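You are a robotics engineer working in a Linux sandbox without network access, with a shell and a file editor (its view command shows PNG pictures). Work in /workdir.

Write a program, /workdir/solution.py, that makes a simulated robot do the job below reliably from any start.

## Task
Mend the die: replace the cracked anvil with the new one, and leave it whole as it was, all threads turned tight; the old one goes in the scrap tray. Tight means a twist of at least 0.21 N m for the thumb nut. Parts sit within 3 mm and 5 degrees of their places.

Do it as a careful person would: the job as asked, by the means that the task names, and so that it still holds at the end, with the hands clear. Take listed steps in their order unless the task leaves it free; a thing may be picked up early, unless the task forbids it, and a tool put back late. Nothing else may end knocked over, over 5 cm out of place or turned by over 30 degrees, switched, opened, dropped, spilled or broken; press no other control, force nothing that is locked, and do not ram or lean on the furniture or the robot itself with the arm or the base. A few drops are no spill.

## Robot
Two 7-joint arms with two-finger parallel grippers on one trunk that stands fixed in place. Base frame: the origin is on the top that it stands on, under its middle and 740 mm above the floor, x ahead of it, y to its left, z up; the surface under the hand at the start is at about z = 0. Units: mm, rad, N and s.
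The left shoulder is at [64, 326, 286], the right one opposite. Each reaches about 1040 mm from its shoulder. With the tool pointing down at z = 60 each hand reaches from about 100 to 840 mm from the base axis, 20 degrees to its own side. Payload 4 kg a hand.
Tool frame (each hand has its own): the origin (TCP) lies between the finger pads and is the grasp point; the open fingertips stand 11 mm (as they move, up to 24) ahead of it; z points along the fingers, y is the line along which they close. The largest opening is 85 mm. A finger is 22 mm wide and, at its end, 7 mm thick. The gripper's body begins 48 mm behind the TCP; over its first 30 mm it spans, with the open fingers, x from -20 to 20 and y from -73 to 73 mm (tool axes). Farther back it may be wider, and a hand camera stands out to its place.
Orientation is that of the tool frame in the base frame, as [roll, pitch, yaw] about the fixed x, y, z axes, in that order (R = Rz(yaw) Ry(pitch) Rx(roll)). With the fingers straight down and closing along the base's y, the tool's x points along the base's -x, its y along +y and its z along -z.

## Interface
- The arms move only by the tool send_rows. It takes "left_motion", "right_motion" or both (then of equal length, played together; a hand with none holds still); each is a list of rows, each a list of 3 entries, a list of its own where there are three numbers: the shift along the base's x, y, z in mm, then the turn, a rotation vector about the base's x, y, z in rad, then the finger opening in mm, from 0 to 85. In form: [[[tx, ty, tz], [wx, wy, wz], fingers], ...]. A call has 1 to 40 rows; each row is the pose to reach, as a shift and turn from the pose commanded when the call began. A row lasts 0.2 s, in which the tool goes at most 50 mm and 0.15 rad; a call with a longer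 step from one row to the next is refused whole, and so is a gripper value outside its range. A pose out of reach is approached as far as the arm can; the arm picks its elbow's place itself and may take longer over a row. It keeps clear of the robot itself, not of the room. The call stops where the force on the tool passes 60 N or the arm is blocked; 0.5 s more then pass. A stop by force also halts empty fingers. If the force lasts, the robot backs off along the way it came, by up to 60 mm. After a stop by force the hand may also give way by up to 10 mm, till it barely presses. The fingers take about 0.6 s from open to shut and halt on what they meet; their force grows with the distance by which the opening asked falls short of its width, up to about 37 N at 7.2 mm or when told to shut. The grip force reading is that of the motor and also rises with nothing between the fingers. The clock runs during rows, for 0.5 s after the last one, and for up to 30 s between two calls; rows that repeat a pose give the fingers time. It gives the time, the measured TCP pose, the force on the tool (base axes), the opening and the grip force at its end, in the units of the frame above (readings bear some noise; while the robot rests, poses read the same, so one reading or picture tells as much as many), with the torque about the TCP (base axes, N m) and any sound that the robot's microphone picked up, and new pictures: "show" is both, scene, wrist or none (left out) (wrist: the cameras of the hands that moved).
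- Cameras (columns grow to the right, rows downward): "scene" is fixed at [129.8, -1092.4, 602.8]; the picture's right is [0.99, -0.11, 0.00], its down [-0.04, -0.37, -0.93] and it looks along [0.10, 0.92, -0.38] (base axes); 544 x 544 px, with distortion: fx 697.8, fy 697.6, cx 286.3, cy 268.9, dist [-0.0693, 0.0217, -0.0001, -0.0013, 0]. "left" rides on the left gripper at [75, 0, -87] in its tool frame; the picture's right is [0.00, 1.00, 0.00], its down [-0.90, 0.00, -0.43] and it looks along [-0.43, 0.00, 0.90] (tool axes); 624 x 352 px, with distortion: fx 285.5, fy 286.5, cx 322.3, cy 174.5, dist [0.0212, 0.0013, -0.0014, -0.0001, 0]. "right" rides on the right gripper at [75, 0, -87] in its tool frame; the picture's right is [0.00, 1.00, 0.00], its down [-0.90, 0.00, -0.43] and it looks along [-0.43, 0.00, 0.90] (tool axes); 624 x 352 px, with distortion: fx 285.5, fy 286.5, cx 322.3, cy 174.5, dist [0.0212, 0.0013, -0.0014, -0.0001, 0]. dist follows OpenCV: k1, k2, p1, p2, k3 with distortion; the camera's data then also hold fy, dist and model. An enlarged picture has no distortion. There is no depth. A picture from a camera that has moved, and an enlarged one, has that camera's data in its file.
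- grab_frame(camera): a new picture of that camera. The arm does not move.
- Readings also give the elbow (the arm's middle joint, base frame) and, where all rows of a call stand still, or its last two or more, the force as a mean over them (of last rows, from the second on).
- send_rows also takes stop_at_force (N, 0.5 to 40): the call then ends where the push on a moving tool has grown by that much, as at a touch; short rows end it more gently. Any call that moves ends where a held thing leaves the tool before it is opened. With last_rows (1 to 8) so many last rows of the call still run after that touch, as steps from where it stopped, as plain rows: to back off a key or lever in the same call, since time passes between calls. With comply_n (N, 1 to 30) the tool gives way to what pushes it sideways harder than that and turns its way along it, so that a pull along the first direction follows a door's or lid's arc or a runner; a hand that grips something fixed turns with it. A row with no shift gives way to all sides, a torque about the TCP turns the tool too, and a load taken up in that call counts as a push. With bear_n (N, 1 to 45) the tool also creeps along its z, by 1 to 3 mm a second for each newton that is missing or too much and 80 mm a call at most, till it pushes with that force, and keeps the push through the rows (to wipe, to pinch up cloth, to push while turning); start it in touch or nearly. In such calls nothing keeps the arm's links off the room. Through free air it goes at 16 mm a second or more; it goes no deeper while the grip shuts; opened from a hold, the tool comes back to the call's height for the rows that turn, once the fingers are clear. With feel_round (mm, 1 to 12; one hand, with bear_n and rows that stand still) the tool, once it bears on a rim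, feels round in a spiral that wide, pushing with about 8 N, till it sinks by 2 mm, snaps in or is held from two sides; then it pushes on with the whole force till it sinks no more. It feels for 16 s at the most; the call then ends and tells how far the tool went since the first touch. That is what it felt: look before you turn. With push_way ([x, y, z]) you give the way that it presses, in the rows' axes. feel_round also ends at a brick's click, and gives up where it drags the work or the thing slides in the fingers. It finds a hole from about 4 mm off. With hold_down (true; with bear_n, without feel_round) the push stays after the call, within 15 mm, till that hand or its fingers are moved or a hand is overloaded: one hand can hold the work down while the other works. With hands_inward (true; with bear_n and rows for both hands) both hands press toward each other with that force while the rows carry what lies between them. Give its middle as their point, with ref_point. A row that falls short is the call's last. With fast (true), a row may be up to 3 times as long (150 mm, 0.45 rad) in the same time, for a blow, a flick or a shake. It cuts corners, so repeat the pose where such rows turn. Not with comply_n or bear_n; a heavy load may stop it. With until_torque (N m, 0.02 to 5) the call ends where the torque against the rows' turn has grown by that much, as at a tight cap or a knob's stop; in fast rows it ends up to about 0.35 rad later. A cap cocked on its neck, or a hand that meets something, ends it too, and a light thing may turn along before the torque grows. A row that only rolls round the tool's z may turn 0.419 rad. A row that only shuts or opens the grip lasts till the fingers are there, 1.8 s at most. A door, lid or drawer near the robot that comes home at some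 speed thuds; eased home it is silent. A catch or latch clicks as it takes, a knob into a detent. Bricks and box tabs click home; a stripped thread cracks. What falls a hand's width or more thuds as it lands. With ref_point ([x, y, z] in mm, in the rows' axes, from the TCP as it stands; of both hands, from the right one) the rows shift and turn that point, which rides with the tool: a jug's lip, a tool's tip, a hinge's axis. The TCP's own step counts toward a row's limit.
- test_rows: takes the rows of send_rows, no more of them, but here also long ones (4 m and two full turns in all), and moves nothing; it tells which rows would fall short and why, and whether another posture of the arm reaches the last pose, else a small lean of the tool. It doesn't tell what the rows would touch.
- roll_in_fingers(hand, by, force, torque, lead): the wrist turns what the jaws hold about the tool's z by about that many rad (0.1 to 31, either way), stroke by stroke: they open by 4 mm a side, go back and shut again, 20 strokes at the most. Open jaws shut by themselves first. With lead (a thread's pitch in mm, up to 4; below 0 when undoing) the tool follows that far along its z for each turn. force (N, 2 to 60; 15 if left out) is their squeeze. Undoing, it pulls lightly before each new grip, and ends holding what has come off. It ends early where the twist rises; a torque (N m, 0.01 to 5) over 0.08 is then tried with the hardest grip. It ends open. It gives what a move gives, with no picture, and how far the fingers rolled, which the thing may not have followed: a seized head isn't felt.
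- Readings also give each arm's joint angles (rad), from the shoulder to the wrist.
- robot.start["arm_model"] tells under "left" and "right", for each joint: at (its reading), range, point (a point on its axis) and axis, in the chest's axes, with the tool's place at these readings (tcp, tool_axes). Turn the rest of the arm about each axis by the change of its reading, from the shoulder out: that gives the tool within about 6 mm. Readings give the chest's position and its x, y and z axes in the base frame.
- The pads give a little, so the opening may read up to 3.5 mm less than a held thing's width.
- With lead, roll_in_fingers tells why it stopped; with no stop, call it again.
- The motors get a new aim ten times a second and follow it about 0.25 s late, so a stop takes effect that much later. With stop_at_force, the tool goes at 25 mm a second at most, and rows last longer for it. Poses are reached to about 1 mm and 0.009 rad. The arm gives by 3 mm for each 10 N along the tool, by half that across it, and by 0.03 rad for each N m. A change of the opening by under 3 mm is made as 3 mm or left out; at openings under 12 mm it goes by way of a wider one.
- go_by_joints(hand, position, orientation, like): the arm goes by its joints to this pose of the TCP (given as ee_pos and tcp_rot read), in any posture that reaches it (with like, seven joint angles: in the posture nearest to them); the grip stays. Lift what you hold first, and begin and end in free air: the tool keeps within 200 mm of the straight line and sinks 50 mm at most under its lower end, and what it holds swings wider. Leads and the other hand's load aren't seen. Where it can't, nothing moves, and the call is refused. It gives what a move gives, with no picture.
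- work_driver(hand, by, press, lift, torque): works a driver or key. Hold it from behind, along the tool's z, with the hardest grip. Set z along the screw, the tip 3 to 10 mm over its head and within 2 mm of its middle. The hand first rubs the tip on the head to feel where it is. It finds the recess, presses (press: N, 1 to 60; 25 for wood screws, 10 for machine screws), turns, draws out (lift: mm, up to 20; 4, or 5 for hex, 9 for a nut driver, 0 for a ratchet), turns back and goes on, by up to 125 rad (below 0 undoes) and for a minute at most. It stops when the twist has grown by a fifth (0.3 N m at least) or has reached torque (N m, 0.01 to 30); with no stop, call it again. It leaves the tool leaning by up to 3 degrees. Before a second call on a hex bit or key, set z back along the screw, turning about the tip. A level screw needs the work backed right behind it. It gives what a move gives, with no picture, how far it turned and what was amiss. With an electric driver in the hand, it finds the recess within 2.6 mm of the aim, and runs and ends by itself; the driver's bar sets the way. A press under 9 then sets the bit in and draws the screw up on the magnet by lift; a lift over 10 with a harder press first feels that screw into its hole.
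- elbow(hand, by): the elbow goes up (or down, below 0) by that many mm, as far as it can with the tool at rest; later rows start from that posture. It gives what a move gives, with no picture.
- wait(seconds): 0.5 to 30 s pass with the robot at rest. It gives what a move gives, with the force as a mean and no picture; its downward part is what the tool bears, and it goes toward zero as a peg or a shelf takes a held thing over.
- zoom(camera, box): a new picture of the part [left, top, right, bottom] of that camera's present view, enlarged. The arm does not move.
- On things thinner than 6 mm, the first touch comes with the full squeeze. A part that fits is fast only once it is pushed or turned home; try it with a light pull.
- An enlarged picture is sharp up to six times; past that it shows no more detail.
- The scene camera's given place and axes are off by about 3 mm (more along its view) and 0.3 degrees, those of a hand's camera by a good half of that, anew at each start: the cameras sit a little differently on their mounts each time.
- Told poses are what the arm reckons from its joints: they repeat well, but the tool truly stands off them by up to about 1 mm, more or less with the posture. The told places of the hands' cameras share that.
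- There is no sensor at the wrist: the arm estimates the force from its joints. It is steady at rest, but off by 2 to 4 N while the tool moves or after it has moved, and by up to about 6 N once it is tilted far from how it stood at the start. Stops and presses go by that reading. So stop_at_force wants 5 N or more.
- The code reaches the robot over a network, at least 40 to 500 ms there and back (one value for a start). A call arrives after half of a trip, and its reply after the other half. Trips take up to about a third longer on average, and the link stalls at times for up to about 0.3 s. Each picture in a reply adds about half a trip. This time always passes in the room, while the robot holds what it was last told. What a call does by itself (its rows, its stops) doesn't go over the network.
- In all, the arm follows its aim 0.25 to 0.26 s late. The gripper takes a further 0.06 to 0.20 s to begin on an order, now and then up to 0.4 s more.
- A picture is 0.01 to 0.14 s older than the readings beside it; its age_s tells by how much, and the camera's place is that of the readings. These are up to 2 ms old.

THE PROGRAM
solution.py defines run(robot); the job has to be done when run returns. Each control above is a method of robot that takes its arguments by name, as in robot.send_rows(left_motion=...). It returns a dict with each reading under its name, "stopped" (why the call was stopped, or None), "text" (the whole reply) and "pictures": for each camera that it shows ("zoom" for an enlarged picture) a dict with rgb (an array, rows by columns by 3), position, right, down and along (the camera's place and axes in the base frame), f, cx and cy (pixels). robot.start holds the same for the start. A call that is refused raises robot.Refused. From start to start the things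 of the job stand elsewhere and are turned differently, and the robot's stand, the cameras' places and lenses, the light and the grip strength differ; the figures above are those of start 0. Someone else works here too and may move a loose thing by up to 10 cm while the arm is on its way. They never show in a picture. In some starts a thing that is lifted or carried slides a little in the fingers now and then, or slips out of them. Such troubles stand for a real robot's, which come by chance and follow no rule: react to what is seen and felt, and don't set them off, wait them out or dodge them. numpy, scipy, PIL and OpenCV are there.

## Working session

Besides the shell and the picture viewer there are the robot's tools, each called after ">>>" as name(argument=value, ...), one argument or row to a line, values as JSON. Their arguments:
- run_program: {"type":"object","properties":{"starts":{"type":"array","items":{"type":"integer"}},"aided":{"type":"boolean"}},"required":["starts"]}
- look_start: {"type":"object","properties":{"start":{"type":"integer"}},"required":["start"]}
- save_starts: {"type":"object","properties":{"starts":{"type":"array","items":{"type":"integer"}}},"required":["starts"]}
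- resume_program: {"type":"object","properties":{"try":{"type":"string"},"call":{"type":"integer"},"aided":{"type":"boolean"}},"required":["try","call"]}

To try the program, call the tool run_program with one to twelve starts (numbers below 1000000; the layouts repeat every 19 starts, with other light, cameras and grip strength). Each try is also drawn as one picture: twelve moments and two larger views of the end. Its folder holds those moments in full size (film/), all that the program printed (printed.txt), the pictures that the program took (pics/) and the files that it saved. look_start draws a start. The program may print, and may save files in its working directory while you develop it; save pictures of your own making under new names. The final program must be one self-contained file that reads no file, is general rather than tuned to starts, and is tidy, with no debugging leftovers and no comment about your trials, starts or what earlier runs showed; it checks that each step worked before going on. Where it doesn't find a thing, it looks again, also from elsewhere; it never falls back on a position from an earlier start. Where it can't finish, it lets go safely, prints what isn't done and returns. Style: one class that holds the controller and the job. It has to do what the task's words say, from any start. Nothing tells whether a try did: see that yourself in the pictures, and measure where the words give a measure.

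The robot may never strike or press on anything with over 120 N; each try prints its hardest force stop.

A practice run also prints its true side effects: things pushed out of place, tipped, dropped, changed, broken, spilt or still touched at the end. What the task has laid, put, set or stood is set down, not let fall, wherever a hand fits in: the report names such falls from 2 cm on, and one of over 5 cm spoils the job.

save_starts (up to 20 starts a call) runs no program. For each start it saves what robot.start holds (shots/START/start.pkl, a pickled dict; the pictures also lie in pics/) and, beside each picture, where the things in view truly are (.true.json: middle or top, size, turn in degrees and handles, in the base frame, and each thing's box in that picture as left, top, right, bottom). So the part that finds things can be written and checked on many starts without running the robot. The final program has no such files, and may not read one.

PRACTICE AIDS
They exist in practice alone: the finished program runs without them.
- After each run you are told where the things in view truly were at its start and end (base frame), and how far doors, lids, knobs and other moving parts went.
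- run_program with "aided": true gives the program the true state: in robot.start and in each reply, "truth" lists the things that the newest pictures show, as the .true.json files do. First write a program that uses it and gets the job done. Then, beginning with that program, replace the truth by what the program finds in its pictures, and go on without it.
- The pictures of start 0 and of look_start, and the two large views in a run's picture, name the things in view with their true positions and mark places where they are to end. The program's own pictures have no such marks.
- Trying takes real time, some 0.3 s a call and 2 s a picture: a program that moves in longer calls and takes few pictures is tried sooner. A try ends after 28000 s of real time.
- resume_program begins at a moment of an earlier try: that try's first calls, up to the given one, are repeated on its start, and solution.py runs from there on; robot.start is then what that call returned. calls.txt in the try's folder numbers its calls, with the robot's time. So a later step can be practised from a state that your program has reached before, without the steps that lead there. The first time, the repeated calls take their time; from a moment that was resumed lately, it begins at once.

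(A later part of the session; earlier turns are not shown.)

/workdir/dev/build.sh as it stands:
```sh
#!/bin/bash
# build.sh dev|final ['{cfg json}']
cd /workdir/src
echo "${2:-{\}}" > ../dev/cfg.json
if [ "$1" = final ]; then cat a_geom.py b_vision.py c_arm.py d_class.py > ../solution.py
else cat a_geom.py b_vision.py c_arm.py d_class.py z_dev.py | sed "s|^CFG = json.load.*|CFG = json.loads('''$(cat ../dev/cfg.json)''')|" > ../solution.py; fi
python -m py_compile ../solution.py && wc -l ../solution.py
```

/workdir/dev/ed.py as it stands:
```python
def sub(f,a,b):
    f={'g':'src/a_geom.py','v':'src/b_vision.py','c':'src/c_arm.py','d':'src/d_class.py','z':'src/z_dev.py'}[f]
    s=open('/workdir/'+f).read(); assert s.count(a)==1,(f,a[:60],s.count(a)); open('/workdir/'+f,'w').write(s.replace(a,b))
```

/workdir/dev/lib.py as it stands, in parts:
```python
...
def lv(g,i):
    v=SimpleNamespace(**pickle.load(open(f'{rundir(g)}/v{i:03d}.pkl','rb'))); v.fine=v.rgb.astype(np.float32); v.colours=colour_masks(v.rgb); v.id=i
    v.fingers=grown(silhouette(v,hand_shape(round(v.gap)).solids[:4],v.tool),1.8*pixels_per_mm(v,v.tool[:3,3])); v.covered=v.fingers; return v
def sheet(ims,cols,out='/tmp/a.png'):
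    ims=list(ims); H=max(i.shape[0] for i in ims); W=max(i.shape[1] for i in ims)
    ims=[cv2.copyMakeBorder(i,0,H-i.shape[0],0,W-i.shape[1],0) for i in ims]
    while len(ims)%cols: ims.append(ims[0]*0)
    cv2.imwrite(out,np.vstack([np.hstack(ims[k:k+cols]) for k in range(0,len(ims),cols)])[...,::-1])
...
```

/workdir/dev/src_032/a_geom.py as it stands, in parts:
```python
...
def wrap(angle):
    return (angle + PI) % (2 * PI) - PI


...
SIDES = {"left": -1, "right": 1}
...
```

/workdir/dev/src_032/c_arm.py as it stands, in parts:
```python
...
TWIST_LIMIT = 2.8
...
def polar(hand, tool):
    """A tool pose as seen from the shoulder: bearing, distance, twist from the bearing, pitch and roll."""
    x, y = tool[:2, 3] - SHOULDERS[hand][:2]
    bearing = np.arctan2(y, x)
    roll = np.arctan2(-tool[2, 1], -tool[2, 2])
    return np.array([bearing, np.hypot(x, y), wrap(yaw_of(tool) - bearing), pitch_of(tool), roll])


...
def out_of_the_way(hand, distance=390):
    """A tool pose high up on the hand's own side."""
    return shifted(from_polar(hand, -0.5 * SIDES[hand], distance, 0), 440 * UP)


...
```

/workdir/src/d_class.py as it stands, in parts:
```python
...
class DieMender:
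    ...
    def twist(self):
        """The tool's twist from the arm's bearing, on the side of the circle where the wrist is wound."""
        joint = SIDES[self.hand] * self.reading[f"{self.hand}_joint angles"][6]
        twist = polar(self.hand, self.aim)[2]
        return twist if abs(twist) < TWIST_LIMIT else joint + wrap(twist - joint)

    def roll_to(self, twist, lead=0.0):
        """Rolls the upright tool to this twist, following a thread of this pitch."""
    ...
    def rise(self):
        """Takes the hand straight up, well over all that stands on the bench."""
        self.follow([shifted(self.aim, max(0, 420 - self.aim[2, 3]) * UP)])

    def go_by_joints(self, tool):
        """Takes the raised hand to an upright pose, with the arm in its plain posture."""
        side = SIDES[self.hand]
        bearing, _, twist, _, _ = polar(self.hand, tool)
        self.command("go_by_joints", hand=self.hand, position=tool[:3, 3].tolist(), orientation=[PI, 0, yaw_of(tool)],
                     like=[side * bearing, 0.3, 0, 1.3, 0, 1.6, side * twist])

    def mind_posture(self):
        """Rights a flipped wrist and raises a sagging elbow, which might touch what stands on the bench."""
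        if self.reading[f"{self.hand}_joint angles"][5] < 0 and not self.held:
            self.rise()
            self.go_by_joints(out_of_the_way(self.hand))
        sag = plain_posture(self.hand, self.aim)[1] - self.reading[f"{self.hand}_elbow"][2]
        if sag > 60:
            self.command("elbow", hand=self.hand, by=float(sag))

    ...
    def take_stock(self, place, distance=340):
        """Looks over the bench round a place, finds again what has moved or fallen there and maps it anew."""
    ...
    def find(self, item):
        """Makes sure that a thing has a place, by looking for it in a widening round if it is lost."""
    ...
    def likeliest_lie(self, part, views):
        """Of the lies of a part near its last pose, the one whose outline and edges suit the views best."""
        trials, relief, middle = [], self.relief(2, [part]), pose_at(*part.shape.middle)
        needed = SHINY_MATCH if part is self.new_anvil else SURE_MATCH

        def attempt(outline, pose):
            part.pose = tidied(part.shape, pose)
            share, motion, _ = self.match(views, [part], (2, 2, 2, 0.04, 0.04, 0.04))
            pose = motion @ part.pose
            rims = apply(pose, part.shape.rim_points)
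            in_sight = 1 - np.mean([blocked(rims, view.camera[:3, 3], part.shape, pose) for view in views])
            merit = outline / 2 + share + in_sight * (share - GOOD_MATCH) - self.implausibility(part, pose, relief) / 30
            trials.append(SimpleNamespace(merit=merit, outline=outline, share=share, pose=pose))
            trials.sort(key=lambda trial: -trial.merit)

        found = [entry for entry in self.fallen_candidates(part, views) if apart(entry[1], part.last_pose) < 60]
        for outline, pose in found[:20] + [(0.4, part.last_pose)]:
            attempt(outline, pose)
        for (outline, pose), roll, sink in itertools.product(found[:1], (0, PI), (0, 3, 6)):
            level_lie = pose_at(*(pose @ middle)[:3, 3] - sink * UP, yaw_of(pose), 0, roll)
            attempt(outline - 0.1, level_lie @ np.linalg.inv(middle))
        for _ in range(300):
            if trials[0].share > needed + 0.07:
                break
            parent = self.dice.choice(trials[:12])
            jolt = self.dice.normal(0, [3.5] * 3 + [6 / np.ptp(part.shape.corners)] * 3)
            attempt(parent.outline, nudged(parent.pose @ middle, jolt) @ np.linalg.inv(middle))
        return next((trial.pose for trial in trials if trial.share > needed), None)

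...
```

```bash
cd /workdir && sed -n '/^STEP 11/,/^STEP 12/p' runs/034_start131/log.txt | grep -v "^# [0-9]* t[0-9]* . *[0-9]*  \[" | cut -c1-210 | head -70
```

```text
STEP 11 put_on spring 1 # 345 t676
GRASP spring 1 1434 right 0.09 22 direct lean 0 swing 0 1s
MEAS [65] spring 1 0.82 [439.5,43.4,16.1,100,0] true[440,43,16,82,179]
GRASP spring 1 761 right 0.09 22 direct lean 0 swing 0 1s
MEAS [66] spring 1 0.85 [439.5,43.3,16.1,100,0] true[440,43,16,82,179]
# 352 t686 r  6 10 [439.4,43.6,36.3,40.3,0.2] F [-3.3,2.1,1.7] g 31.60 sag23 q [0.6,-0.6,0.9,0.4]
# 354 t688 r  4 30 [439.1,43.7,50.9,40.3,0.2] F [-3.5,0.2,-2.9] g 21.60 sag22 q [0.6,-0.6,0.9,0.4]
PRINT Setback: the spring 1 slipped out of the fingers.
# 357 t693 r  7 20 [541.1,1.5,176.6,34,0] F [-2.3,0.3,-2.4] g 0.00 sag22 q [0.7,-0.5,1.3,0.3]
# 361 t702 r elbo 0  [532.6,-68.8,219.6,-97.1,0.3] F [-2.2,2.3,-0.6] g 84.80 sag6 q [0.4,-0.2,1.3,-2]
CAND [67, 68, 69, 70] spring 1 0.85 [531,29.9,11,33.6,90] ['0.77/65', '0.60/0', '0.57/0', '0.52/18'] true[531,30,11,124,90] 1s
MEAS [71] die 1.00 [631.6,7.5,50.4,24.2,0] true[632,7,50,24,0]
CAND [72, 73, 74, 75] spring 1 0.91 [530.8,29.9,11,33.7,90] ['0.59/0', '0.53/10'] true[531,30,11,124,90] 1s
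INSP spring 1 None true[531,30,11,124,90]  310 0.54/87 0.54/87 0.53/90 0.52/90
PRINT Setback: the spring 1 is not where it seemed to be.
# 387 t754 r  6 20 [530,14.7,143.9,-94.1,0.2] F [-2.8,0.6,-0.2] g 84.80 sag13 q [0.5,-0.4,1.2,-2]
CAND [76, 77, 78, 79] spring 1 [] true[531,30,11,124,90] 1s
MEAS [80] die 1.00 [631.5,7.4,50.4,24.2,0] true[632,7,50,24,0]
CAND [81, 82, 83, 84] spring 1 [] true[531,30,11,124,90] 1s
CAND [85, 86, 87, 88] spring 1 0.26 [53.8,202.7,52.3,125.7,88.2] [] true[531,30,11,124,90] 3s
CAND [89, 90, 91, 92] spring 1 [] true[453,164,16,25,0] 2s
INSP spring 1 None true[453,164,16,25,0]  301 0.37/90 0.37/86 0.36/87 0.36/86
PRINT Setback: the spring 1 is not where it seemed to be.
# 440 t852 r  6 20 [108.2,155.1,212.7,-41.3,0.3] F [-2.6,1.5,-1.6] g 84.80 sag6 q [0.5,-0.2,1.2,-2]
CAND [93, 94, 95, 96] spring 1 [] true[453,164,16,25,0] 7s
MEAS [97] die 1.00 [631.5,7.5,50.5,24.2,0] true[632,7,50,24,0]
CAND [98, 99, 100, 101] spring 1 [] true[453,164,16,25,0] 6s
# 474 test_rows: right hand would fall short: row 2, 3, 4, 5, 6, 7, 8, 9 (row 2: the arm would meet the other arm; short by 37.0 mm and 0.314 rad; another posture of the arm rea
# 475 test_rows: right hand would fall short: row 4, 5, 6, 7, 8, 9 (row 4: the arm would meet the other arm; short by 14.0 mm and 0.14 rad; another posture of the arm reaches th
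CAND [102, 103, 104, 105] spring 1 [] true[453,164,16,25,0] 8s
# 482 t945 r elbo 0  [-30.4,120.4,346,-139.2,0] F [-2.6,-0.2,-1.5] g 84.80 sag7 q [-0.5,0.2,1.5,1.9]
CAND [106, 107, 108, 109] spring 1 [] true[453,164,16,25,0] 4s
CAND [110, 111, 112, 113] spring 1 [] true[453,164,16,25,0] 8s
CAND [114, 115, 116, 117] spring 1 [] true[453,164,16,25,0] 9s
CAND [118, 119, 120, 121] spring 1 [] true[453,164,16,25,0] 4s
PRINT Setback: the spring 1 is not to be found.
# 532 t1054 r  7 20 [81.4,-24.2,322.7,-157.4,0.1] F [-3.3,1.1,-0.8] g 84.80 sag-0 q [-0.3,0,1.3,2]
CAND [122, 123, 124, 125] spring 1 [] true[453,164,16,25,0] 1s
MEAS [126] die 0.92 [631.2,7.8,50.4,24.2,0] true[632,7,50,24,0]
CAND [127, 128, 129, 130] spring 1 0.55 [525.6,30.8,15.1,-173.7,96.1] ['0.54/91', '0.52/71', '0.50/55'] true[453,164,16,25,0] 9s
CAND [131, 132, 133, 134] spring 1 0.90 [530.8,30.1,11.9,-41.2,87.6] ['0.57/0'] true[531,30,11,124,90] 1s
INSP spring 1 [530.6,30.5,11.4,33.9,88.5] true[531,30,11,124,90]  9 0.66/88 0.48/84 0.37/0 0.36/0
GRASP spring 1 94 right 17.63 32  lean 2 swing 90 0s
GRASP spring 1 59 right 17.63 32  lean 2 swing 90 0s
# 575 t1152 r  7 10 [530,30.7,29.8,-56,1.3] F [-1.4,0.3,0.9] g 42.00 sag1 q [0.2,-0.2,0.9,-1.5]
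# 577 t1155 r  5 30 [530.3,30.4,52.1,-56,1.4] F [-4.3,-0.5,-2.1] g 32.10 sag1 q [0.2,-0.2,0.9,-1.5]
# 581 t1165 r  7 8 [631.6,-183.5,36.6,-11.1,0.2] F [-2.1,-0.2,-1] g 32.10 sag0 q [0,0,0.9,-0.5]
# 582 t1167 r  22 6 [631.5,-184,30.6,-11.1,0.3] F [-3,0.4,1.4] g 32.10 sag1 q [-0.1,0.1,0.9,-0.5] TOUCH
# 584 t1170 r  7 20 [632.1,-183.6,61.6,-11.1,0.4] F [-2.1,-1.3,-1.9] g 42.40 sag1 q [-0.1,0.1,1,-0.5]
CAND [136, 137, 138, 139] spring 1 0.89 [632.6,-183.9,11,78.4,90] ['0.58/0'] true[633,-185,11,169,90] 1s
INSP spring 1 [632.9,-183.9,11.1,78.7,89.7] true[633,-185,11,169,90]  9 0.76/90 0.75/90 0.35/0 0.35/0
GRASP spring 1 365 right 12.36 22  lean 40 swing 50 0s
GRASP spring 1 260 right 12.36 22  lean 40 swing 50 0s
# 599 t1197 r  3 10 [639.1,-153,49.5,78.5,39.6] F [-2.3,0.3,3.1] g 32.30 sag0 q [-0.1,0.6,1.8,0.8]
# 600 t1199 r  7 10 [635.4,-171.5,26.2,78.5,39.6] F [-1.5,1.1,1.3] g 32.30 sag1 q [-0.1,0.6,1.7,0.8]
# 602 t1202 r  4 30 [635,-171.4,41.1,78.6,39.5] F [-3.3,0.8,-0.1] g 22.00 sag1 q [-0.1,0.6,1.7,0.8]
MEAS [141] spring 1 0.85 [632.2,-195.2,57.8,78.7,0.1] true[632,-196,55,133,179]
MEAS [141] spring 1 0.88 [632.3,-195,56.7,78.7,0.1] true[632,-196,55,133,179]
GRIP spring 1 True [0.9,-0.2,0] 0.04
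# 607 t1210 r  7 8 [629.1,-211,34.9,78.6,49.8] F [-2.4,1.3,-0.2] g 22.00 sag105 q [-1,0.1,0.6,1.6]
# 608 t1212 r  22 6 [629,-211.3,30.8,78.7,49.8] F [-1.6,2.5,0.8] g 22.00 sag105 q [-1,0.1,0.6,1.6] TOUCH
# 610 t1216 r  7 20 [624.5,-234.4,50.6,78.7,49.8] F [-2.9,5,-2.7] g 31.60 sag106 q [-1,0.1,0.7,1.6]
# 611 t1219 r elbo 0  [624.5,-233.5,50.1,78.6,49.9] F [-1.7,2.1,-1.5] g 31.60 sag6 q [-0.2,-0.9,0.9,2.3]
MEAS [142] spring 1 0.72 [631.5,-195.5,16.1,78.7,0] true[632,-196,16,133,179]
GRASP spring 1 975 right -1.04 22 direct lean 0 swing 0 1s
MEAS [143] spring 1 0.87 [631.2,-196,16.1,78.7,0] true[632,-196,16,133,179]
GRASP spring 1 762 right -1.10 22 direct lean 0 swing 0 1s
MEAS [144] spring 1 0.85 [631.1,-196.1,16.1,78.7,0] true[632,-196,16,133,179]
# 621 t1231 r  7 10 [631.1,-195.9,35.3,18.6,0.1] F [-2.3,0.1,0.9] g 32.30 sag21 q [0.6,-0.6,1,0.5]
# 623 t1234 r  4 30 [631.3,-196.5,51.1,18.6,0.2] F [-3.2,1.4,-2.4] g 21.60 sag21 q [0.6,-0.6,1,0.5]
```

```bash
cd /workdir && python - <<'E'
exec(open('dev/lib.py').read())
sheet([lv('034_start131',i).rgb for i in (72,73,74,75)],2)
E
grep -h "^INSP" runs/0{24,25,26,28,32,33,34}_*/log.txt | grep -v None | awk '{for(i=1;i<=NF;i++) if ($i ~ /^0\.[0-9][0-9]\//) {split($i,a,"/"); n=$2; if(n=="thumb")n="nut"; print n, a[1]; break}}' | sort | awk '{v[$1]=v[$1]" "$2} END{for(k in v) print k, v[k]}'; grep -B1 "^INSP.*None" runs/0{25,26,28,32,33,34}_*/log.txt | cut -c1-190; cat dev/insp.py
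```

```text
nut  0.08 0.09 0.11 0.12 0.16 0.17 0.17 0.17 0.18 0.19 0.19 0.21 0.22 0.23 0.24 0.25 0.27 0.27 0.39 0.42 0.60 0.61 0.62 0.63 0.63 0.64 0.70 0.70 0.70 0.71 0.71 0.72 0.72 0.72 0.73 0.73 0.74 0.74 0.75 0.76 0.77 0.77 0.77 0.78 0.78 0.79 0.80 0.80 0.81 0.82 0.83 0.83 0.86 0.87 0.88 0.88 0.92 0.93 0.93 0.94
new  0.31 0.49 0.50 0.52 0.54 0.55 0.55 0.55 0.58 0.59 0.61 0.62 0.62 0.62 0.63 0.63 0.67 0.67 0.68 0.69 0.69 0.70 0.71 0.72 0.74 0.74 0.74 0.74 0.75 0.76 0.76 0.76 0.77 0.77 0.78 0.78 0.78 0.78 0.79 0.80 0.81 0.82 0.82 0.83 0.85 0.88 0.90 0.98
punch  0.22 0.23 0.24 0.24 0.24 0.24 0.27 0.29 0.32 0.32 0.37 0.58 0.60 0.68 0.83 0.87 0.88 0.90 0.90 0.90 0.92 0.93 0.93 0.94 0.95 0.96 0.96 0.97 0.97 0.98 0.98 0.99
stripper  0.25 0.29 0.31 0.39 0.39 0.40 0.40 0.46 0.82 0.82 0.83 0.90 0.90 0.91 0.91 0.93 0.97 0.98 0.98 0.98
cracked  0.52 0.61 0.63 0.64 0.67 0.69 0.72 0.76 0.80 0.83 0.84 0.87 0.90 0.94
spring  0.60 0.61 0.63 0.66 0.66 0.66 0.67 0.68 0.68 0.68 0.69 0.69 0.69 0.69 0.71 0.72 0.72 0.72 0.73 0.74 0.75 0.75 0.76 0.76 0.77 0.78 0.79 0.79 0.79 0.80 0.80 0.80 0.80 0.80 0.80 0.81 0.81 0.83 0.84 0.84 0.84 0.84 0.84 0.85 0.87 0.91 0.97
runs/026_start52/log.txt-CAND [74, 75, 76, 77] new anvil 0.63 [523.5,-88.2,23,-68.4,90] ['0.59/90', '0.58/90', '0.58/90'] true[524,-87,23,-68,90] 1s
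runs/026_start52/log.txt:INSP new anvil None true[524,-87,23,-68,90]  316 1.00/0 0.99/0 0.98/0 0.98/0
--
runs/026_start52/log.txt-CAND [83, 84, 85, 86] new anvil [] true[524,-87,23,-68,90] 0s
runs/026_start52/log.txt:INSP new anvil None true[524,-87,23,-68,90]  301 0.17/62 0.16/80 0.16/71 0.16/65
--
runs/026_start52/log.txt-CAND [92, 93, 94, 95] new anvil [] true[524,-87,23,-68,90] 0s
runs/026_start52/log.txt:INSP new anvil None true[524,-87,23,-68,90]  301 0.23/99 0.23/99 0.23/99 0.23/99
--
runs/026_start52/log.txt-CAND [113, 114, 115, 116] new anvil [] true[524,-87,23,-68,90] 1s
runs/026_start52/log.txt:INSP new anvil None true[524,-87,23,-68,90]  301 0.21/26 0.20/27 0.19/30 0.19/27
--
runs/026_start52/log.txt-CAND [122, 123, 124, 125] new anvil [] true[524,-87,23,-68,90] 0s
runs/026_start52/log.txt:INSP new anvil None true[524,-87,23,-68,90]  301 0.21/12 0.21/10 0.19/6 0.18/9
--
runs/026_start52/log.txt-CAND [131, 132] new anvil [] true[524,-87,23,-68,90] 0s
runs/026_start52/log.txt:INSP new anvil None true[524,-87,23,-68,90]  301 0.17/76 0.17/75 0.16/79 0.16/75
--
runs/026_start52/log.txt-CAND [146, 147, 148, 149] new anvil [] true[524,-87,23,-68,90] 0s
runs/026_start52/log.txt:INSP new anvil None true[524,-87,23,-68,90]  301 0.17/11 0.16/13 0.15/19 0.15/16
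--
runs/026_start52/log.txt-CAND [155, 156, 157, 158] new anvil [] true[524,-87,23,-68,90] 0s
runs/026_start52/log.txt:INSP new anvil None true[524,-87,23,-68,90]  301 0.29/122 0.28/122 0.27/121 0.27/119
--
runs/026_start52/log.txt-CAND [180, 181, 182, 183] new anvil [] true[524,-87,23,-68,90] 0s
runs/026_start52/log.txt:INSP new anvil None true[524,-87,23,-68,90]  301 0.18/91 0.17/89 0.17/88 0.16/98
--
runs/026_start52/log.txt-CAND [189, 190, 191] new anvil [] true[524,-87,23,-68,90] 0s
runs/026_start52/log.txt:INSP new anvil None true[524,-87,23,-68,90]  301 0.13/90 0.12/91 0.11/98 0.11/97
--
runs/034_start131/log.txt-CAND [72, 73, 74, 75] spring 1 0.91 [530.8,29.9,11,33.7,90] ['0.59/0', '0.53/10'] true[531,30,11,124,90] 1s
runs/034_start131/log.txt:INSP spring 1 None true[531,30,11,124,90]  310 0.54/87 0.54/87 0.53/90 0.52/90
--
runs/034_start131/log.txt-CAND [89, 90, 91, 92] spring 1 [] true[453,164,16,25,0] 2s
runs/034_start131/log.txt:INSP spring 1 None true[453,164,16,25,0]  301 0.37/90 0.37/86 0.36/87 0.36/86
# insp.py [name-substring] [runglob] : replay all logged inspections offline
exec(open('/workdir/dev/lib.py').read())
import os,multiprocessing as mp
want=sys.argv[1] if len(sys.argv)>1 else ''
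cases=[]
for run in sorted(glob.glob('/workdir/runs/'+(sys.argv[2] if len(sys.argv)>2 else '02[2-9]_*'))):
    if not os.path.exists(run+'/log.txt'): continue
    ids=None
    for l in open(run+'/log.txt'):
        m=re.match(r'CAND \[([\d, ]+)\]',l)
        if m: ids=eval('['+m[1]+']')
        m=re.match(r'INSP ([a-z ]+?(?: \d)?) (\[\S+\]|None) (true\[\S+\])?',l)
        if m and want in m[1] and ids: cases.append((os.path.basename(run),ids,m[1],m[2],m[3])); ids=None
def one(c):
    run,ids,name,old,true=c
    vs=[lv(run,i) for i in ids]; d=DieMender(Fake())
    for v in vs: v.colours['floor'][:]=False
    for t in d.things:
        t.pose=vs[0].poses[t.name]; t.on_die=t.name in getattr(vs[0],'on_die',[]); t.undisturbed=False
    part=next(t for t in d.things if t.name==name); part.doubtful=True
    d.use=lambda h:None; d.look_around=lambda *a:vs; d.map_bench=lambda v:None
    notes=[]; m0=d.match
    def match(views,items,*a,**k):
        r=m0(views,items,*a,**k); notes.append((r[0],r[1]@items[0].pose if r[0]>.5 else items[0].pose)); return r
    d.match=match
    try: d.inspect(part)
    except RuntimeError as e: return f'{run} {ids[0]} {name} LOST old {old} {true}'
    p=part.pose; new=np.r_[apply(p,part.shape.middle),np.degrees([yaw_of(p),tilt_of(p)])].round(0)
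    flag=''
    if true:
        t=eval(true[4:]); tilt=t[4] if not part.shape.reversible else min(t[4],180-t[4])
        if np.linalg.norm(new[:3]-t[:3])>3.5 or abs(new[4]-tilt)>5: flag='BAD'
    sh=max([n[0] for n in notes if cdist(apply(n[1],part.shape.corners),apply(p,part.shape.corners)).min(1).max()<3] or [-1]); flag+=f' share {sh:.2f}'
    extra=''
    if part is d.punch: extra=[int(sum(punch_shows(v,q,d.hidden_in(v,[part])) for v in vs)) for q in (p,p@pose_at(z=46,roll=PI))]
    return f'{run} {ids[0]} {name} {new.astype(int).tolist()} {true} {extra} {flag}'
if __name__=='__main__':
    with mp.Pool(2) as P:
        for r in P.imap(one,cases): print(r,flush=True)
```

View /tmp/a.png

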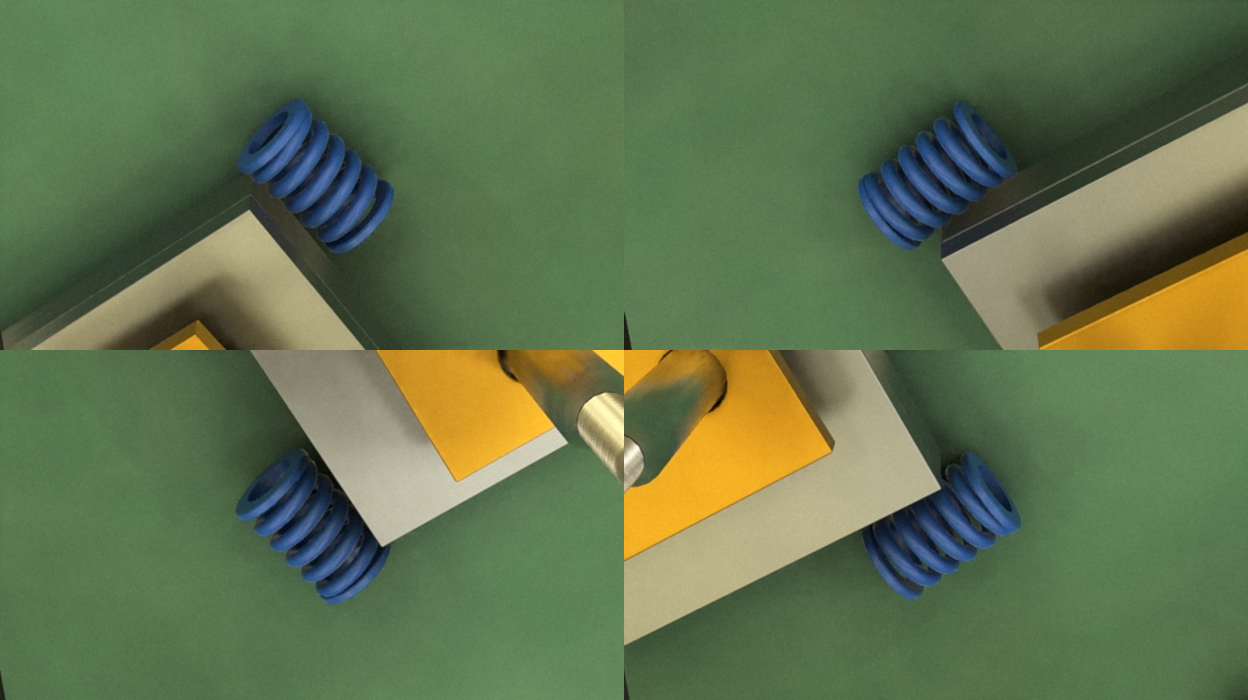

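```bash
cd /workdir && python - <<'E'
exec(open('dev/ed.py').read())
sub('d','''            trials.append(SimpleNamespace(merit=merit, outline=outline, share=share, pose=pose))
''','''            proof = share + max(0, outline - 0.8)
            trials.append(SimpleNamespace(merit=merit, outline=outline, proof=proof, pose=pose))
''')
sub('d','if trials[0].share > needed + 0.07:','if trials[0].proof > needed + 0.07:')
sub('d','for trial in trials if trial.share > needed)','for trial in trials if trial.proof > needed)')
sub('d','''        """The tool's twist from the arm's bearing, on the side of the circle where the wrist is wound."""
        joint = SIDES[self.hand] * self.reading[f"{self.hand}_joint angles"][6]
        twist = polar(self.hand, self.aim)[2]
        return twist if abs(twist) < TWIST_LIMIT else joint + wrap(twist - joint)
''','''        """The tool's twist from the arm's bearing, on the side of the circle where the wrist is wound."""
        wound = SIDES[self.hand] * sum(self.reading[f"{self.hand}_joint angles"][4::2])
        return wound + wrap(polar(self.hand, self.aim)[2] - wound)
''')
sub('d','''    def mind_posture(self):
        """Rights a flipped wrist and raises a sagging elbow, which might touch what stands on the bench."""
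        if self.reading[f"{self.hand}_joint angles"][5] < 0 and not self.held:
            self.rise()
            self.go_by_joints(out_of_the_way(self.hand))
''','''    def untangle(self):
        """Takes the empty hand up and out to its own side, by joints, into the plain posture."""
        self.rise()
        self.go_by_joints(out_of_the_way(self.hand))

    def mind_posture(self):
        """Rights a flipped or overwound wrist, and raises a sagging elbow, which might touch something."""
        if self.reading[f"{self.hand}_joint angles"][5] < 0 and not self.held:
            self.untangle()
        if abs(self.twist()) > TWIST_LIMIT + 0.02:
            self.roll_to(np.sign(self.twist()) * (TWIST_LIMIT - 0.05))
''')
E
grep -n "def regroup" -A32 src/d_class.py; grep -h "CAND.*thumb nut" runs/025_start70/log.txt | cut -c1-150 | head -20
```

```text
1137:    def regroup(self):
1138-        """After a setback, frees the hand and looks at what has changed around it."""
1139-        place = self.aim[:3, 3]
1140-        if self.held and not self.held.on_die:
1141-            self.lift()
1142-            self.put_aside(place)
1143-        else:
1144-            self.back_off()
1145-        if self.mount_errors:
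1146-            with contextlib.suppress(RuntimeError):
1147-                self.take_stock(place)
1148-            self.find(self.shoe)
1149-            self.examine(self.shoe, self.aim)
1150-
1151-    def persist(self, step, *parts):
1152-        """Does a step, trying again after whatever goes wrong; tells if it got done.
1153-
1154-        So as not to repeat a failure, later attempts have a growing whim for which way the hand faces.
1155-        """
1156-        for attempt in range(ATTEMPTS):
1157-            self.whim = 0.4 * max(0, attempt - 1) * pose_at(yaw=2.4 * attempt)[:3, 0]
1158-            try:
1159-                if attempt:
1160-                    self.regroup()
1161-                step(*parts)
1162-                return True
1163-            except Exception as trouble:
1164-                print(f"Setback: {trouble}.")
1165-        return False
1166-
1167-    def stand_clear(self):
1168-        """Sets down what the hand may still hold, and takes the hand away."""
1169-        with contextlib.suppress(RuntimeError, self.robot.Refused):
CAND [10, 11, 12, 13] thumb nut 2 0.65 [536.3,-161.7,15,80.9,90] ['0.64/90', '0.64/90', '0.63/86', '0.63/90'] true[537,-163,8,-138,180] 7s
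CAND [15, 16, 17, 18] thumb nut 2 0.78 [536.8,-162.9,8,-3,180] ['0.74/0', '0.72/90', '0.71/90', '0.71/90'] true[537,-163,8,-138,180] 5s
CAND [20, 21, 22, 23] thumb nut 2 0.59 [416.6,-180,15,155.9,90] ['0.56/90', '0.52/94', '0.44/119'] true[417,-180,14,-116,90] 2s
CAND [24, 25, 26, 27] thumb nut 2 0.50 [248.1,68.8,19,175.5,90] ['0.49/90', '0.49/90', '0.48/90', '0.46/180'] true[417,-180,14,-116,90] 7s
CAND [29, 30, 31, 32] thumb nut 2 0.52 [250.8,69.7,15.6,26,177.7] ['0.52/1', '0.51/180', '0.50/180', '0.48/0'] true[417,-180,14,-116,90] 3s
CAND [86, 87, 88, 89] thumb nut 2 0.59 [770.3,12.3,8,-172.5,180] ['0.58/0', '0.58/168', '0.57/9', '0.55/146'] true[593,-295,94,76,0] 6s
CAND [91, 92, 93, 94] thumb nut 2 0.63 [768.4,19.2,14.1,-105.8,150.4] ['0.61/180', '0.61/31', '0.58/90', '0.57/90'] true[593,-295,94,76,0] 3s
CAND [95, 96, 97, 98] thumb nut 2 0.61 [785,19.6,8,178.4,0] ['0.61/180', '0.59/168', '0.58/36', '0.57/16'] true[593,-295,94,76,0] 4s
CAND [104, 105, 106, 107] thumb nut 2 0.61 [785.1,19.9,8,-118.2,0] ['0.60/180', '0.57/153', '0.57/90', '0.57/153'] true[593,-295,94,76,0] 4s
CAND [109, 110, 111, 112] thumb nut 1 0.66 [797.8,-168.2,15,59.9,90] ['0.65/90', '0.65/180', '0.64/122', '0.63/0'] true[799,-169,8,-30,0] 16s
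CAND [114, 115, 116, 117] thumb nut 1 0.77 [799.1,-168.6,8,46.6,0] ['0.75/174', '0.75/70', '0.74/65', '0.72/110'] true[799,-169,8,-30,0] 2s
CAND [240, 241, 242, 243] thumb nut 1 0.74 [572.7,-4.1,15,-152.2,90] ['0.74/90', '0.73/90', '0.73/90', '0.70/92'] true[573,-4,8,-23,0] 13s
CAND [245, 246, 247, 248] thumb nut 1 0.81 [572.1,-4.6,8,-145.4,0] ['0.80/90', '0.80/90', '0.79/90', '0.78/179'] true[573,-4,8,-23,0] 1s
CAND [305, 306, 307, 308] thumb nut 2 0.63 [813.4,-6.5,14.2,-161.3,40.9] ['0.60/0', '0.60/155', '0.59/180', '0.56/16'] true[593,-295,94,115,0] 3s
CAND [310, 311, 312, 313] thumb nut 2 0.64 [815.5,0,15.2,-123.7,149.6] ['0.64/0', '0.58/90', '0.53/149'] true[593,-295,94,115,0] 3s
CAND [314, 315, 316, 317] thumb nut 2 0.57 [825.3,13.8,12,-168,0] ['0.56/113', '0.54/90', '0.54/90', '0.54/90'] true[593,-295,94,115,0] 14s
CAND [319, 320, 321, 322] thumb nut 2 0.60 [820.9,22.9,80,-107.6,180] ['0.59/72', '0.59/0', '0.58/90', '0.58/90'] true[593,-295,94,115,0] 10s
CAND [323, 324, 325, 326] thumb nut 2 0.60 [827.1,15,8,67.1,0] ['0.58/19', '0.55/90', '0.54/90', '0.49/180'] true[593,-295,94,115,0] 5s
CAND [328, 329, 330, 331] thumb nut 2 0.56 [823.3,13.7,15,-11.7,90] ['0.55/42', '0.49/90', '0.48/180'] true[593,-295,94,115,0] 5s
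CAND [332, 333, 334, 335] thumb nut 2 0.59 [828.2,17.3,9.6,-143,174.9] ['0.59/59', '0.59/60', '0.59/0', '0.59/180'] true[593,-295,94,115,0] 11s
```

```bash
cd /workdir && python - <<'E'
exec(open('dev/ed.py').read())
sub('d','''            with contextlib.suppress(RuntimeError):
                self.take_stock(place)
            self.find(self.shoe)
''','''            try:
                self.take_stock(place)
            except RuntimeError:
                self.untangle()
            self.find(self.shoe)
''')
E
OMP_NUM_THREADS=1 OPENBLAS_NUM_THREADS=1 timeout 570 python dev/insp.py '' '03[2-4]_*' | cut -c1-150; dev/build.sh dev '{}'
```

```text
032_start112 39 stripper plate [632, 7, 37, 24, 0] true[631,7,37,24,0]   share 0.83
033_start116 49 stripper plate [514, 246, 3, 143, 0] true[514,246,3,-37,0]   share 1.00
033_start117 44 new anvil [83, 102, 13, -11, 0] true[82,102,14,169,0]   share 0.77
033_start117 55 new anvil [76, 43, 14, -7, 0] true[75,43,14,173,0]   share 0.75
033_start125 59 spring 2 [389, 161, 16, -1, 0] true[389,161,16,-99,0]   share 0.73
034_start128 15 thumb nut 2 [394, -114, 8, -118, 0] true[394,-113,8,-74,0]   share 0.88
034_start128 37 spring 1 [334, -29, 41, -141, 0] true[334,-29,40,80,0]   share 0.68
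034_start131 31 spring 1 [447, 23, 11, -170, 89] true[447,23,10,100,90]   share 0.84
034_start131 36 spring 1 [428, 43, 11, 100, 90] true[428,43,10,10,90]   share 0.80
034_start131 72 spring 1 [531, 30, 11, 33, 89] true[531,30,11,124,90]   share 0.53
034_start131 89 spring 1 LOST old None true[453,164,16,25,0]
034_start131 131 spring 1 [531, 30, 11, 34, 88] true[531,30,11,124,90]   share 0.66
034_start131 136 spring 1 [633, -184, 11, 79, 90] true[633,-185,11,169,90]   share 0.76
034_start131 150 spring 1 [618, -129, 16, 3, 0] true[618,-129,16,129,180]   share 0.69
034_start132 49 stripper plate [702, -189, 3, -10, 0] true[702,-189,3,171,0]   share 1.00
034_start133 48 new anvil [62, -95, 14, 45, 0] true[62,-95,14,44,0]   share 0.67
034_start134 58 stripper plate [368, 239, 3, 67, 0] true[368,240,3,67,0]   share 1.00
034_start135 39 cracked anvil [42, -149, 18, 51, 0] true[41,-149,18,-130,0]   share 0.81
034_start138 35 stripper plate [367, -120, 3, -158, 0] true[367,-121,3,-158,0]   share 1.00
034_start138 57 stripper plate [342, -177, 3, -159, 0] true[342,-177,3,-159,0]   share 1.00
1989 ../solution.py
```

```bash
cd /workdir && sed -n '/^STEP 10/,/^STEP 11/p' runs/034_start138/log.txt | grep -v "^# [0-9]* t[0-9]* . *[0-9]*  \[" | cut -c1-190 | head -30; sed -n '/^STEP 7/,/^STEP 8/p' runs/034_start138/log.txt | grep -v "^# " | cut -c1-190
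```

```text
STEP 10 put_on stripper plate # 271 t534
GRASP stripper plate 0 0s
GRASP stripper plate 0 0s
SHOVE stripper plate 153 right -72.41 [366.6,-120.4,25.2] [-27.7,-64.3,0] 0
# 274 t542 r  1 7 [366.2,-120.2,64.7,21.5,0.1] F [0.9,-3.1,-0.6] g 0.00 sag1 q [-0.1,0.1,0.5,-0.3]
# 275 t545 r  9 7 [366.6,-120.3,25.3,21.5,0.1] F [1.2,-1.2,0.6] g 0.00 sag1 q [0,0.1,0.4,-0.3]
# 276 t548 r  15 14 [339.8,-183.7,25.9,21.5,0.4] F [3.7,1.2,0.4] g 0.00 sag0 q [-0.1,0.1,0.3,-0.2]
# 277 t551 r  9 20 [341,-180.7,65.5,21.5,0.1] F [0.5,-2.9,-0.6] g 0.00 sag0 q [-0.1,0.1,0.4,-0.2]
PRINT Setback: no hand could get at the stripper plate.
# 278 t553 r  6 20 [340.5,-180.4,95.5,21.5,0.1] F [0.4,-4.2,0.8] g 0.00 sag0 q [-0.1,0.1,0.5,-0.2]
CAND [48, 49, 50, 51] stripper plate 0.89 [341.2,-177.1,3,-158.5,0] ['0.73/29', '0.72/29', '0.66/63', '0.59/17'] true[342,-177,3,-159,0] 1s
MEAS [52] die 1.00 [151.7,131.4,50.4,-71.6,0] true[152,132,50,-72,0]
MEAS [53] die 1.00 [153.1,130.5,50.3,-71.8,0] true[152,132,50,-72,0]
MEAS [54] die 1.00 [151.5,130.6,50.4,-71.8,0] true[152,132,50,-72,0]
MEAS [55] die 1.00 [151.2,132.6,50.5,-71.8,0] true[152,132,50,-72,0]
MEAS [56] die 1.00 [153.1,132.8,50.3,-71.8,0] true[152,132,50,-72,0]
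MEAS [53, 54, 55, 56] die 1.00 [152.2,131.6,50.5,-71.8,0] true[152,132,50,-72,0] mount [-1.1,0,-0.3] [0.9,-0.3,0.1]
CAND [57, 58, 59, 60] stripper plate 0.89 [342.1,-177.5,3,-158.9,0] ['0.75/29', '0.74/29', '0.66/63', '0.62/17'] true[342,-177,3,-159,0] 2s
INSP stripper plate [341.9,-177.2,3,-158.7,0] true[342,-177,3,-159,0]  13 1.00/0 1.00/0 1.00/0 1.00/0
GRASP stripper plate 77 right 3.90 50 direct lean 0 swing 0 0s
MEAS [61] stripper plate 1.00 [341.5,-177.3,3,-158.6,0] true[342,-177,3,-159,0]
GRASP stripper plate 21 right 1.29 50 direct lean 0 swing 0 0s
# 327 t645 r  2 10 [341.9,-177.2,51.2,21.6,0.1] F [0.7,-2.3,-0.8] g 60.40 sag1 q [0,0,0.4,-0.1]
MEAS [62] stripper plate 1.00 [341.6,-177.2,3,-158.6,0] true[342,-177,3,-159,0]
# 329 t647 r  7 10 [341.5,-176.7,21.6,21.6,0.1] F [0.5,-1.2,0.4] g 60.40 sag0 q [0,-0.1,0.3,-0.1]
# 331 t650 r  3 30 [342.1,-177.1,36.6,21.6,0.1] F [1.9,-3.9,-2] g 50.00 sag0 q [0,0,0.3,-0.1]
MEAS [63] stripper plate 0.59 [152.1,132.4,115.4,-71.8,0.1] true[153,132,114,-72,0]
MEAS [63] stripper plate 0.94 [152.2,131.9,113.8,-71.8,0.2] true[153,132,114,-72,0]
GRIP stripper plate True [-0.4,0.2,1.9] 0.23
# 336 t658 r  5 6 [152.6,132,119.4,108.1,0] F [1.2,-2.8,-3.6] g 50.00 sag7 q [-0.4,0.3,0.9,0.3]
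STEP 7 take_off stripper plate # 189 t402
GRASP stripper plate 6 right 0.95 50  lean 0 swing 0 0s
MEAS [29] die 0.90 [151.6,131.6,50.5,-71.7,0] true[152,132,50,-72,0]
GRASP stripper plate 6 right 0.91 50  lean 0 swing 0 0s
PRINT Setback: the stripper plate slipped out of the fingers.
CAND [30, 31, 32, 33] stripper plate 0.81 [367.7,-122.5,14.6,-158.7,28.6] ['0.79/14', '0.73/0', '0.72/3', '0.71/63'] true[367,-121,3,-158,0] 1s
MEAS [34] die 0.99 [151.7,131.5,50.4,-71.6,0] true[152,132,50,-72,0]
CAND [35, 36, 37, 38] stripper plate 0.79 [367.3,-122.6,14.6,-158.3,28.6] ['0.72/3', '0.67/63', '0.62/17', '0.58/29'] true[367,-121,3,-158,0] 2s
INSP stripper plate [366.6,-120.4,3,-158.3,0] true[367,-121,3,-158,0]  13 1.00/0 1.00/0 1.00/0 1.00/0
STEP 8 scrap cracked anvil # 228 t468
```

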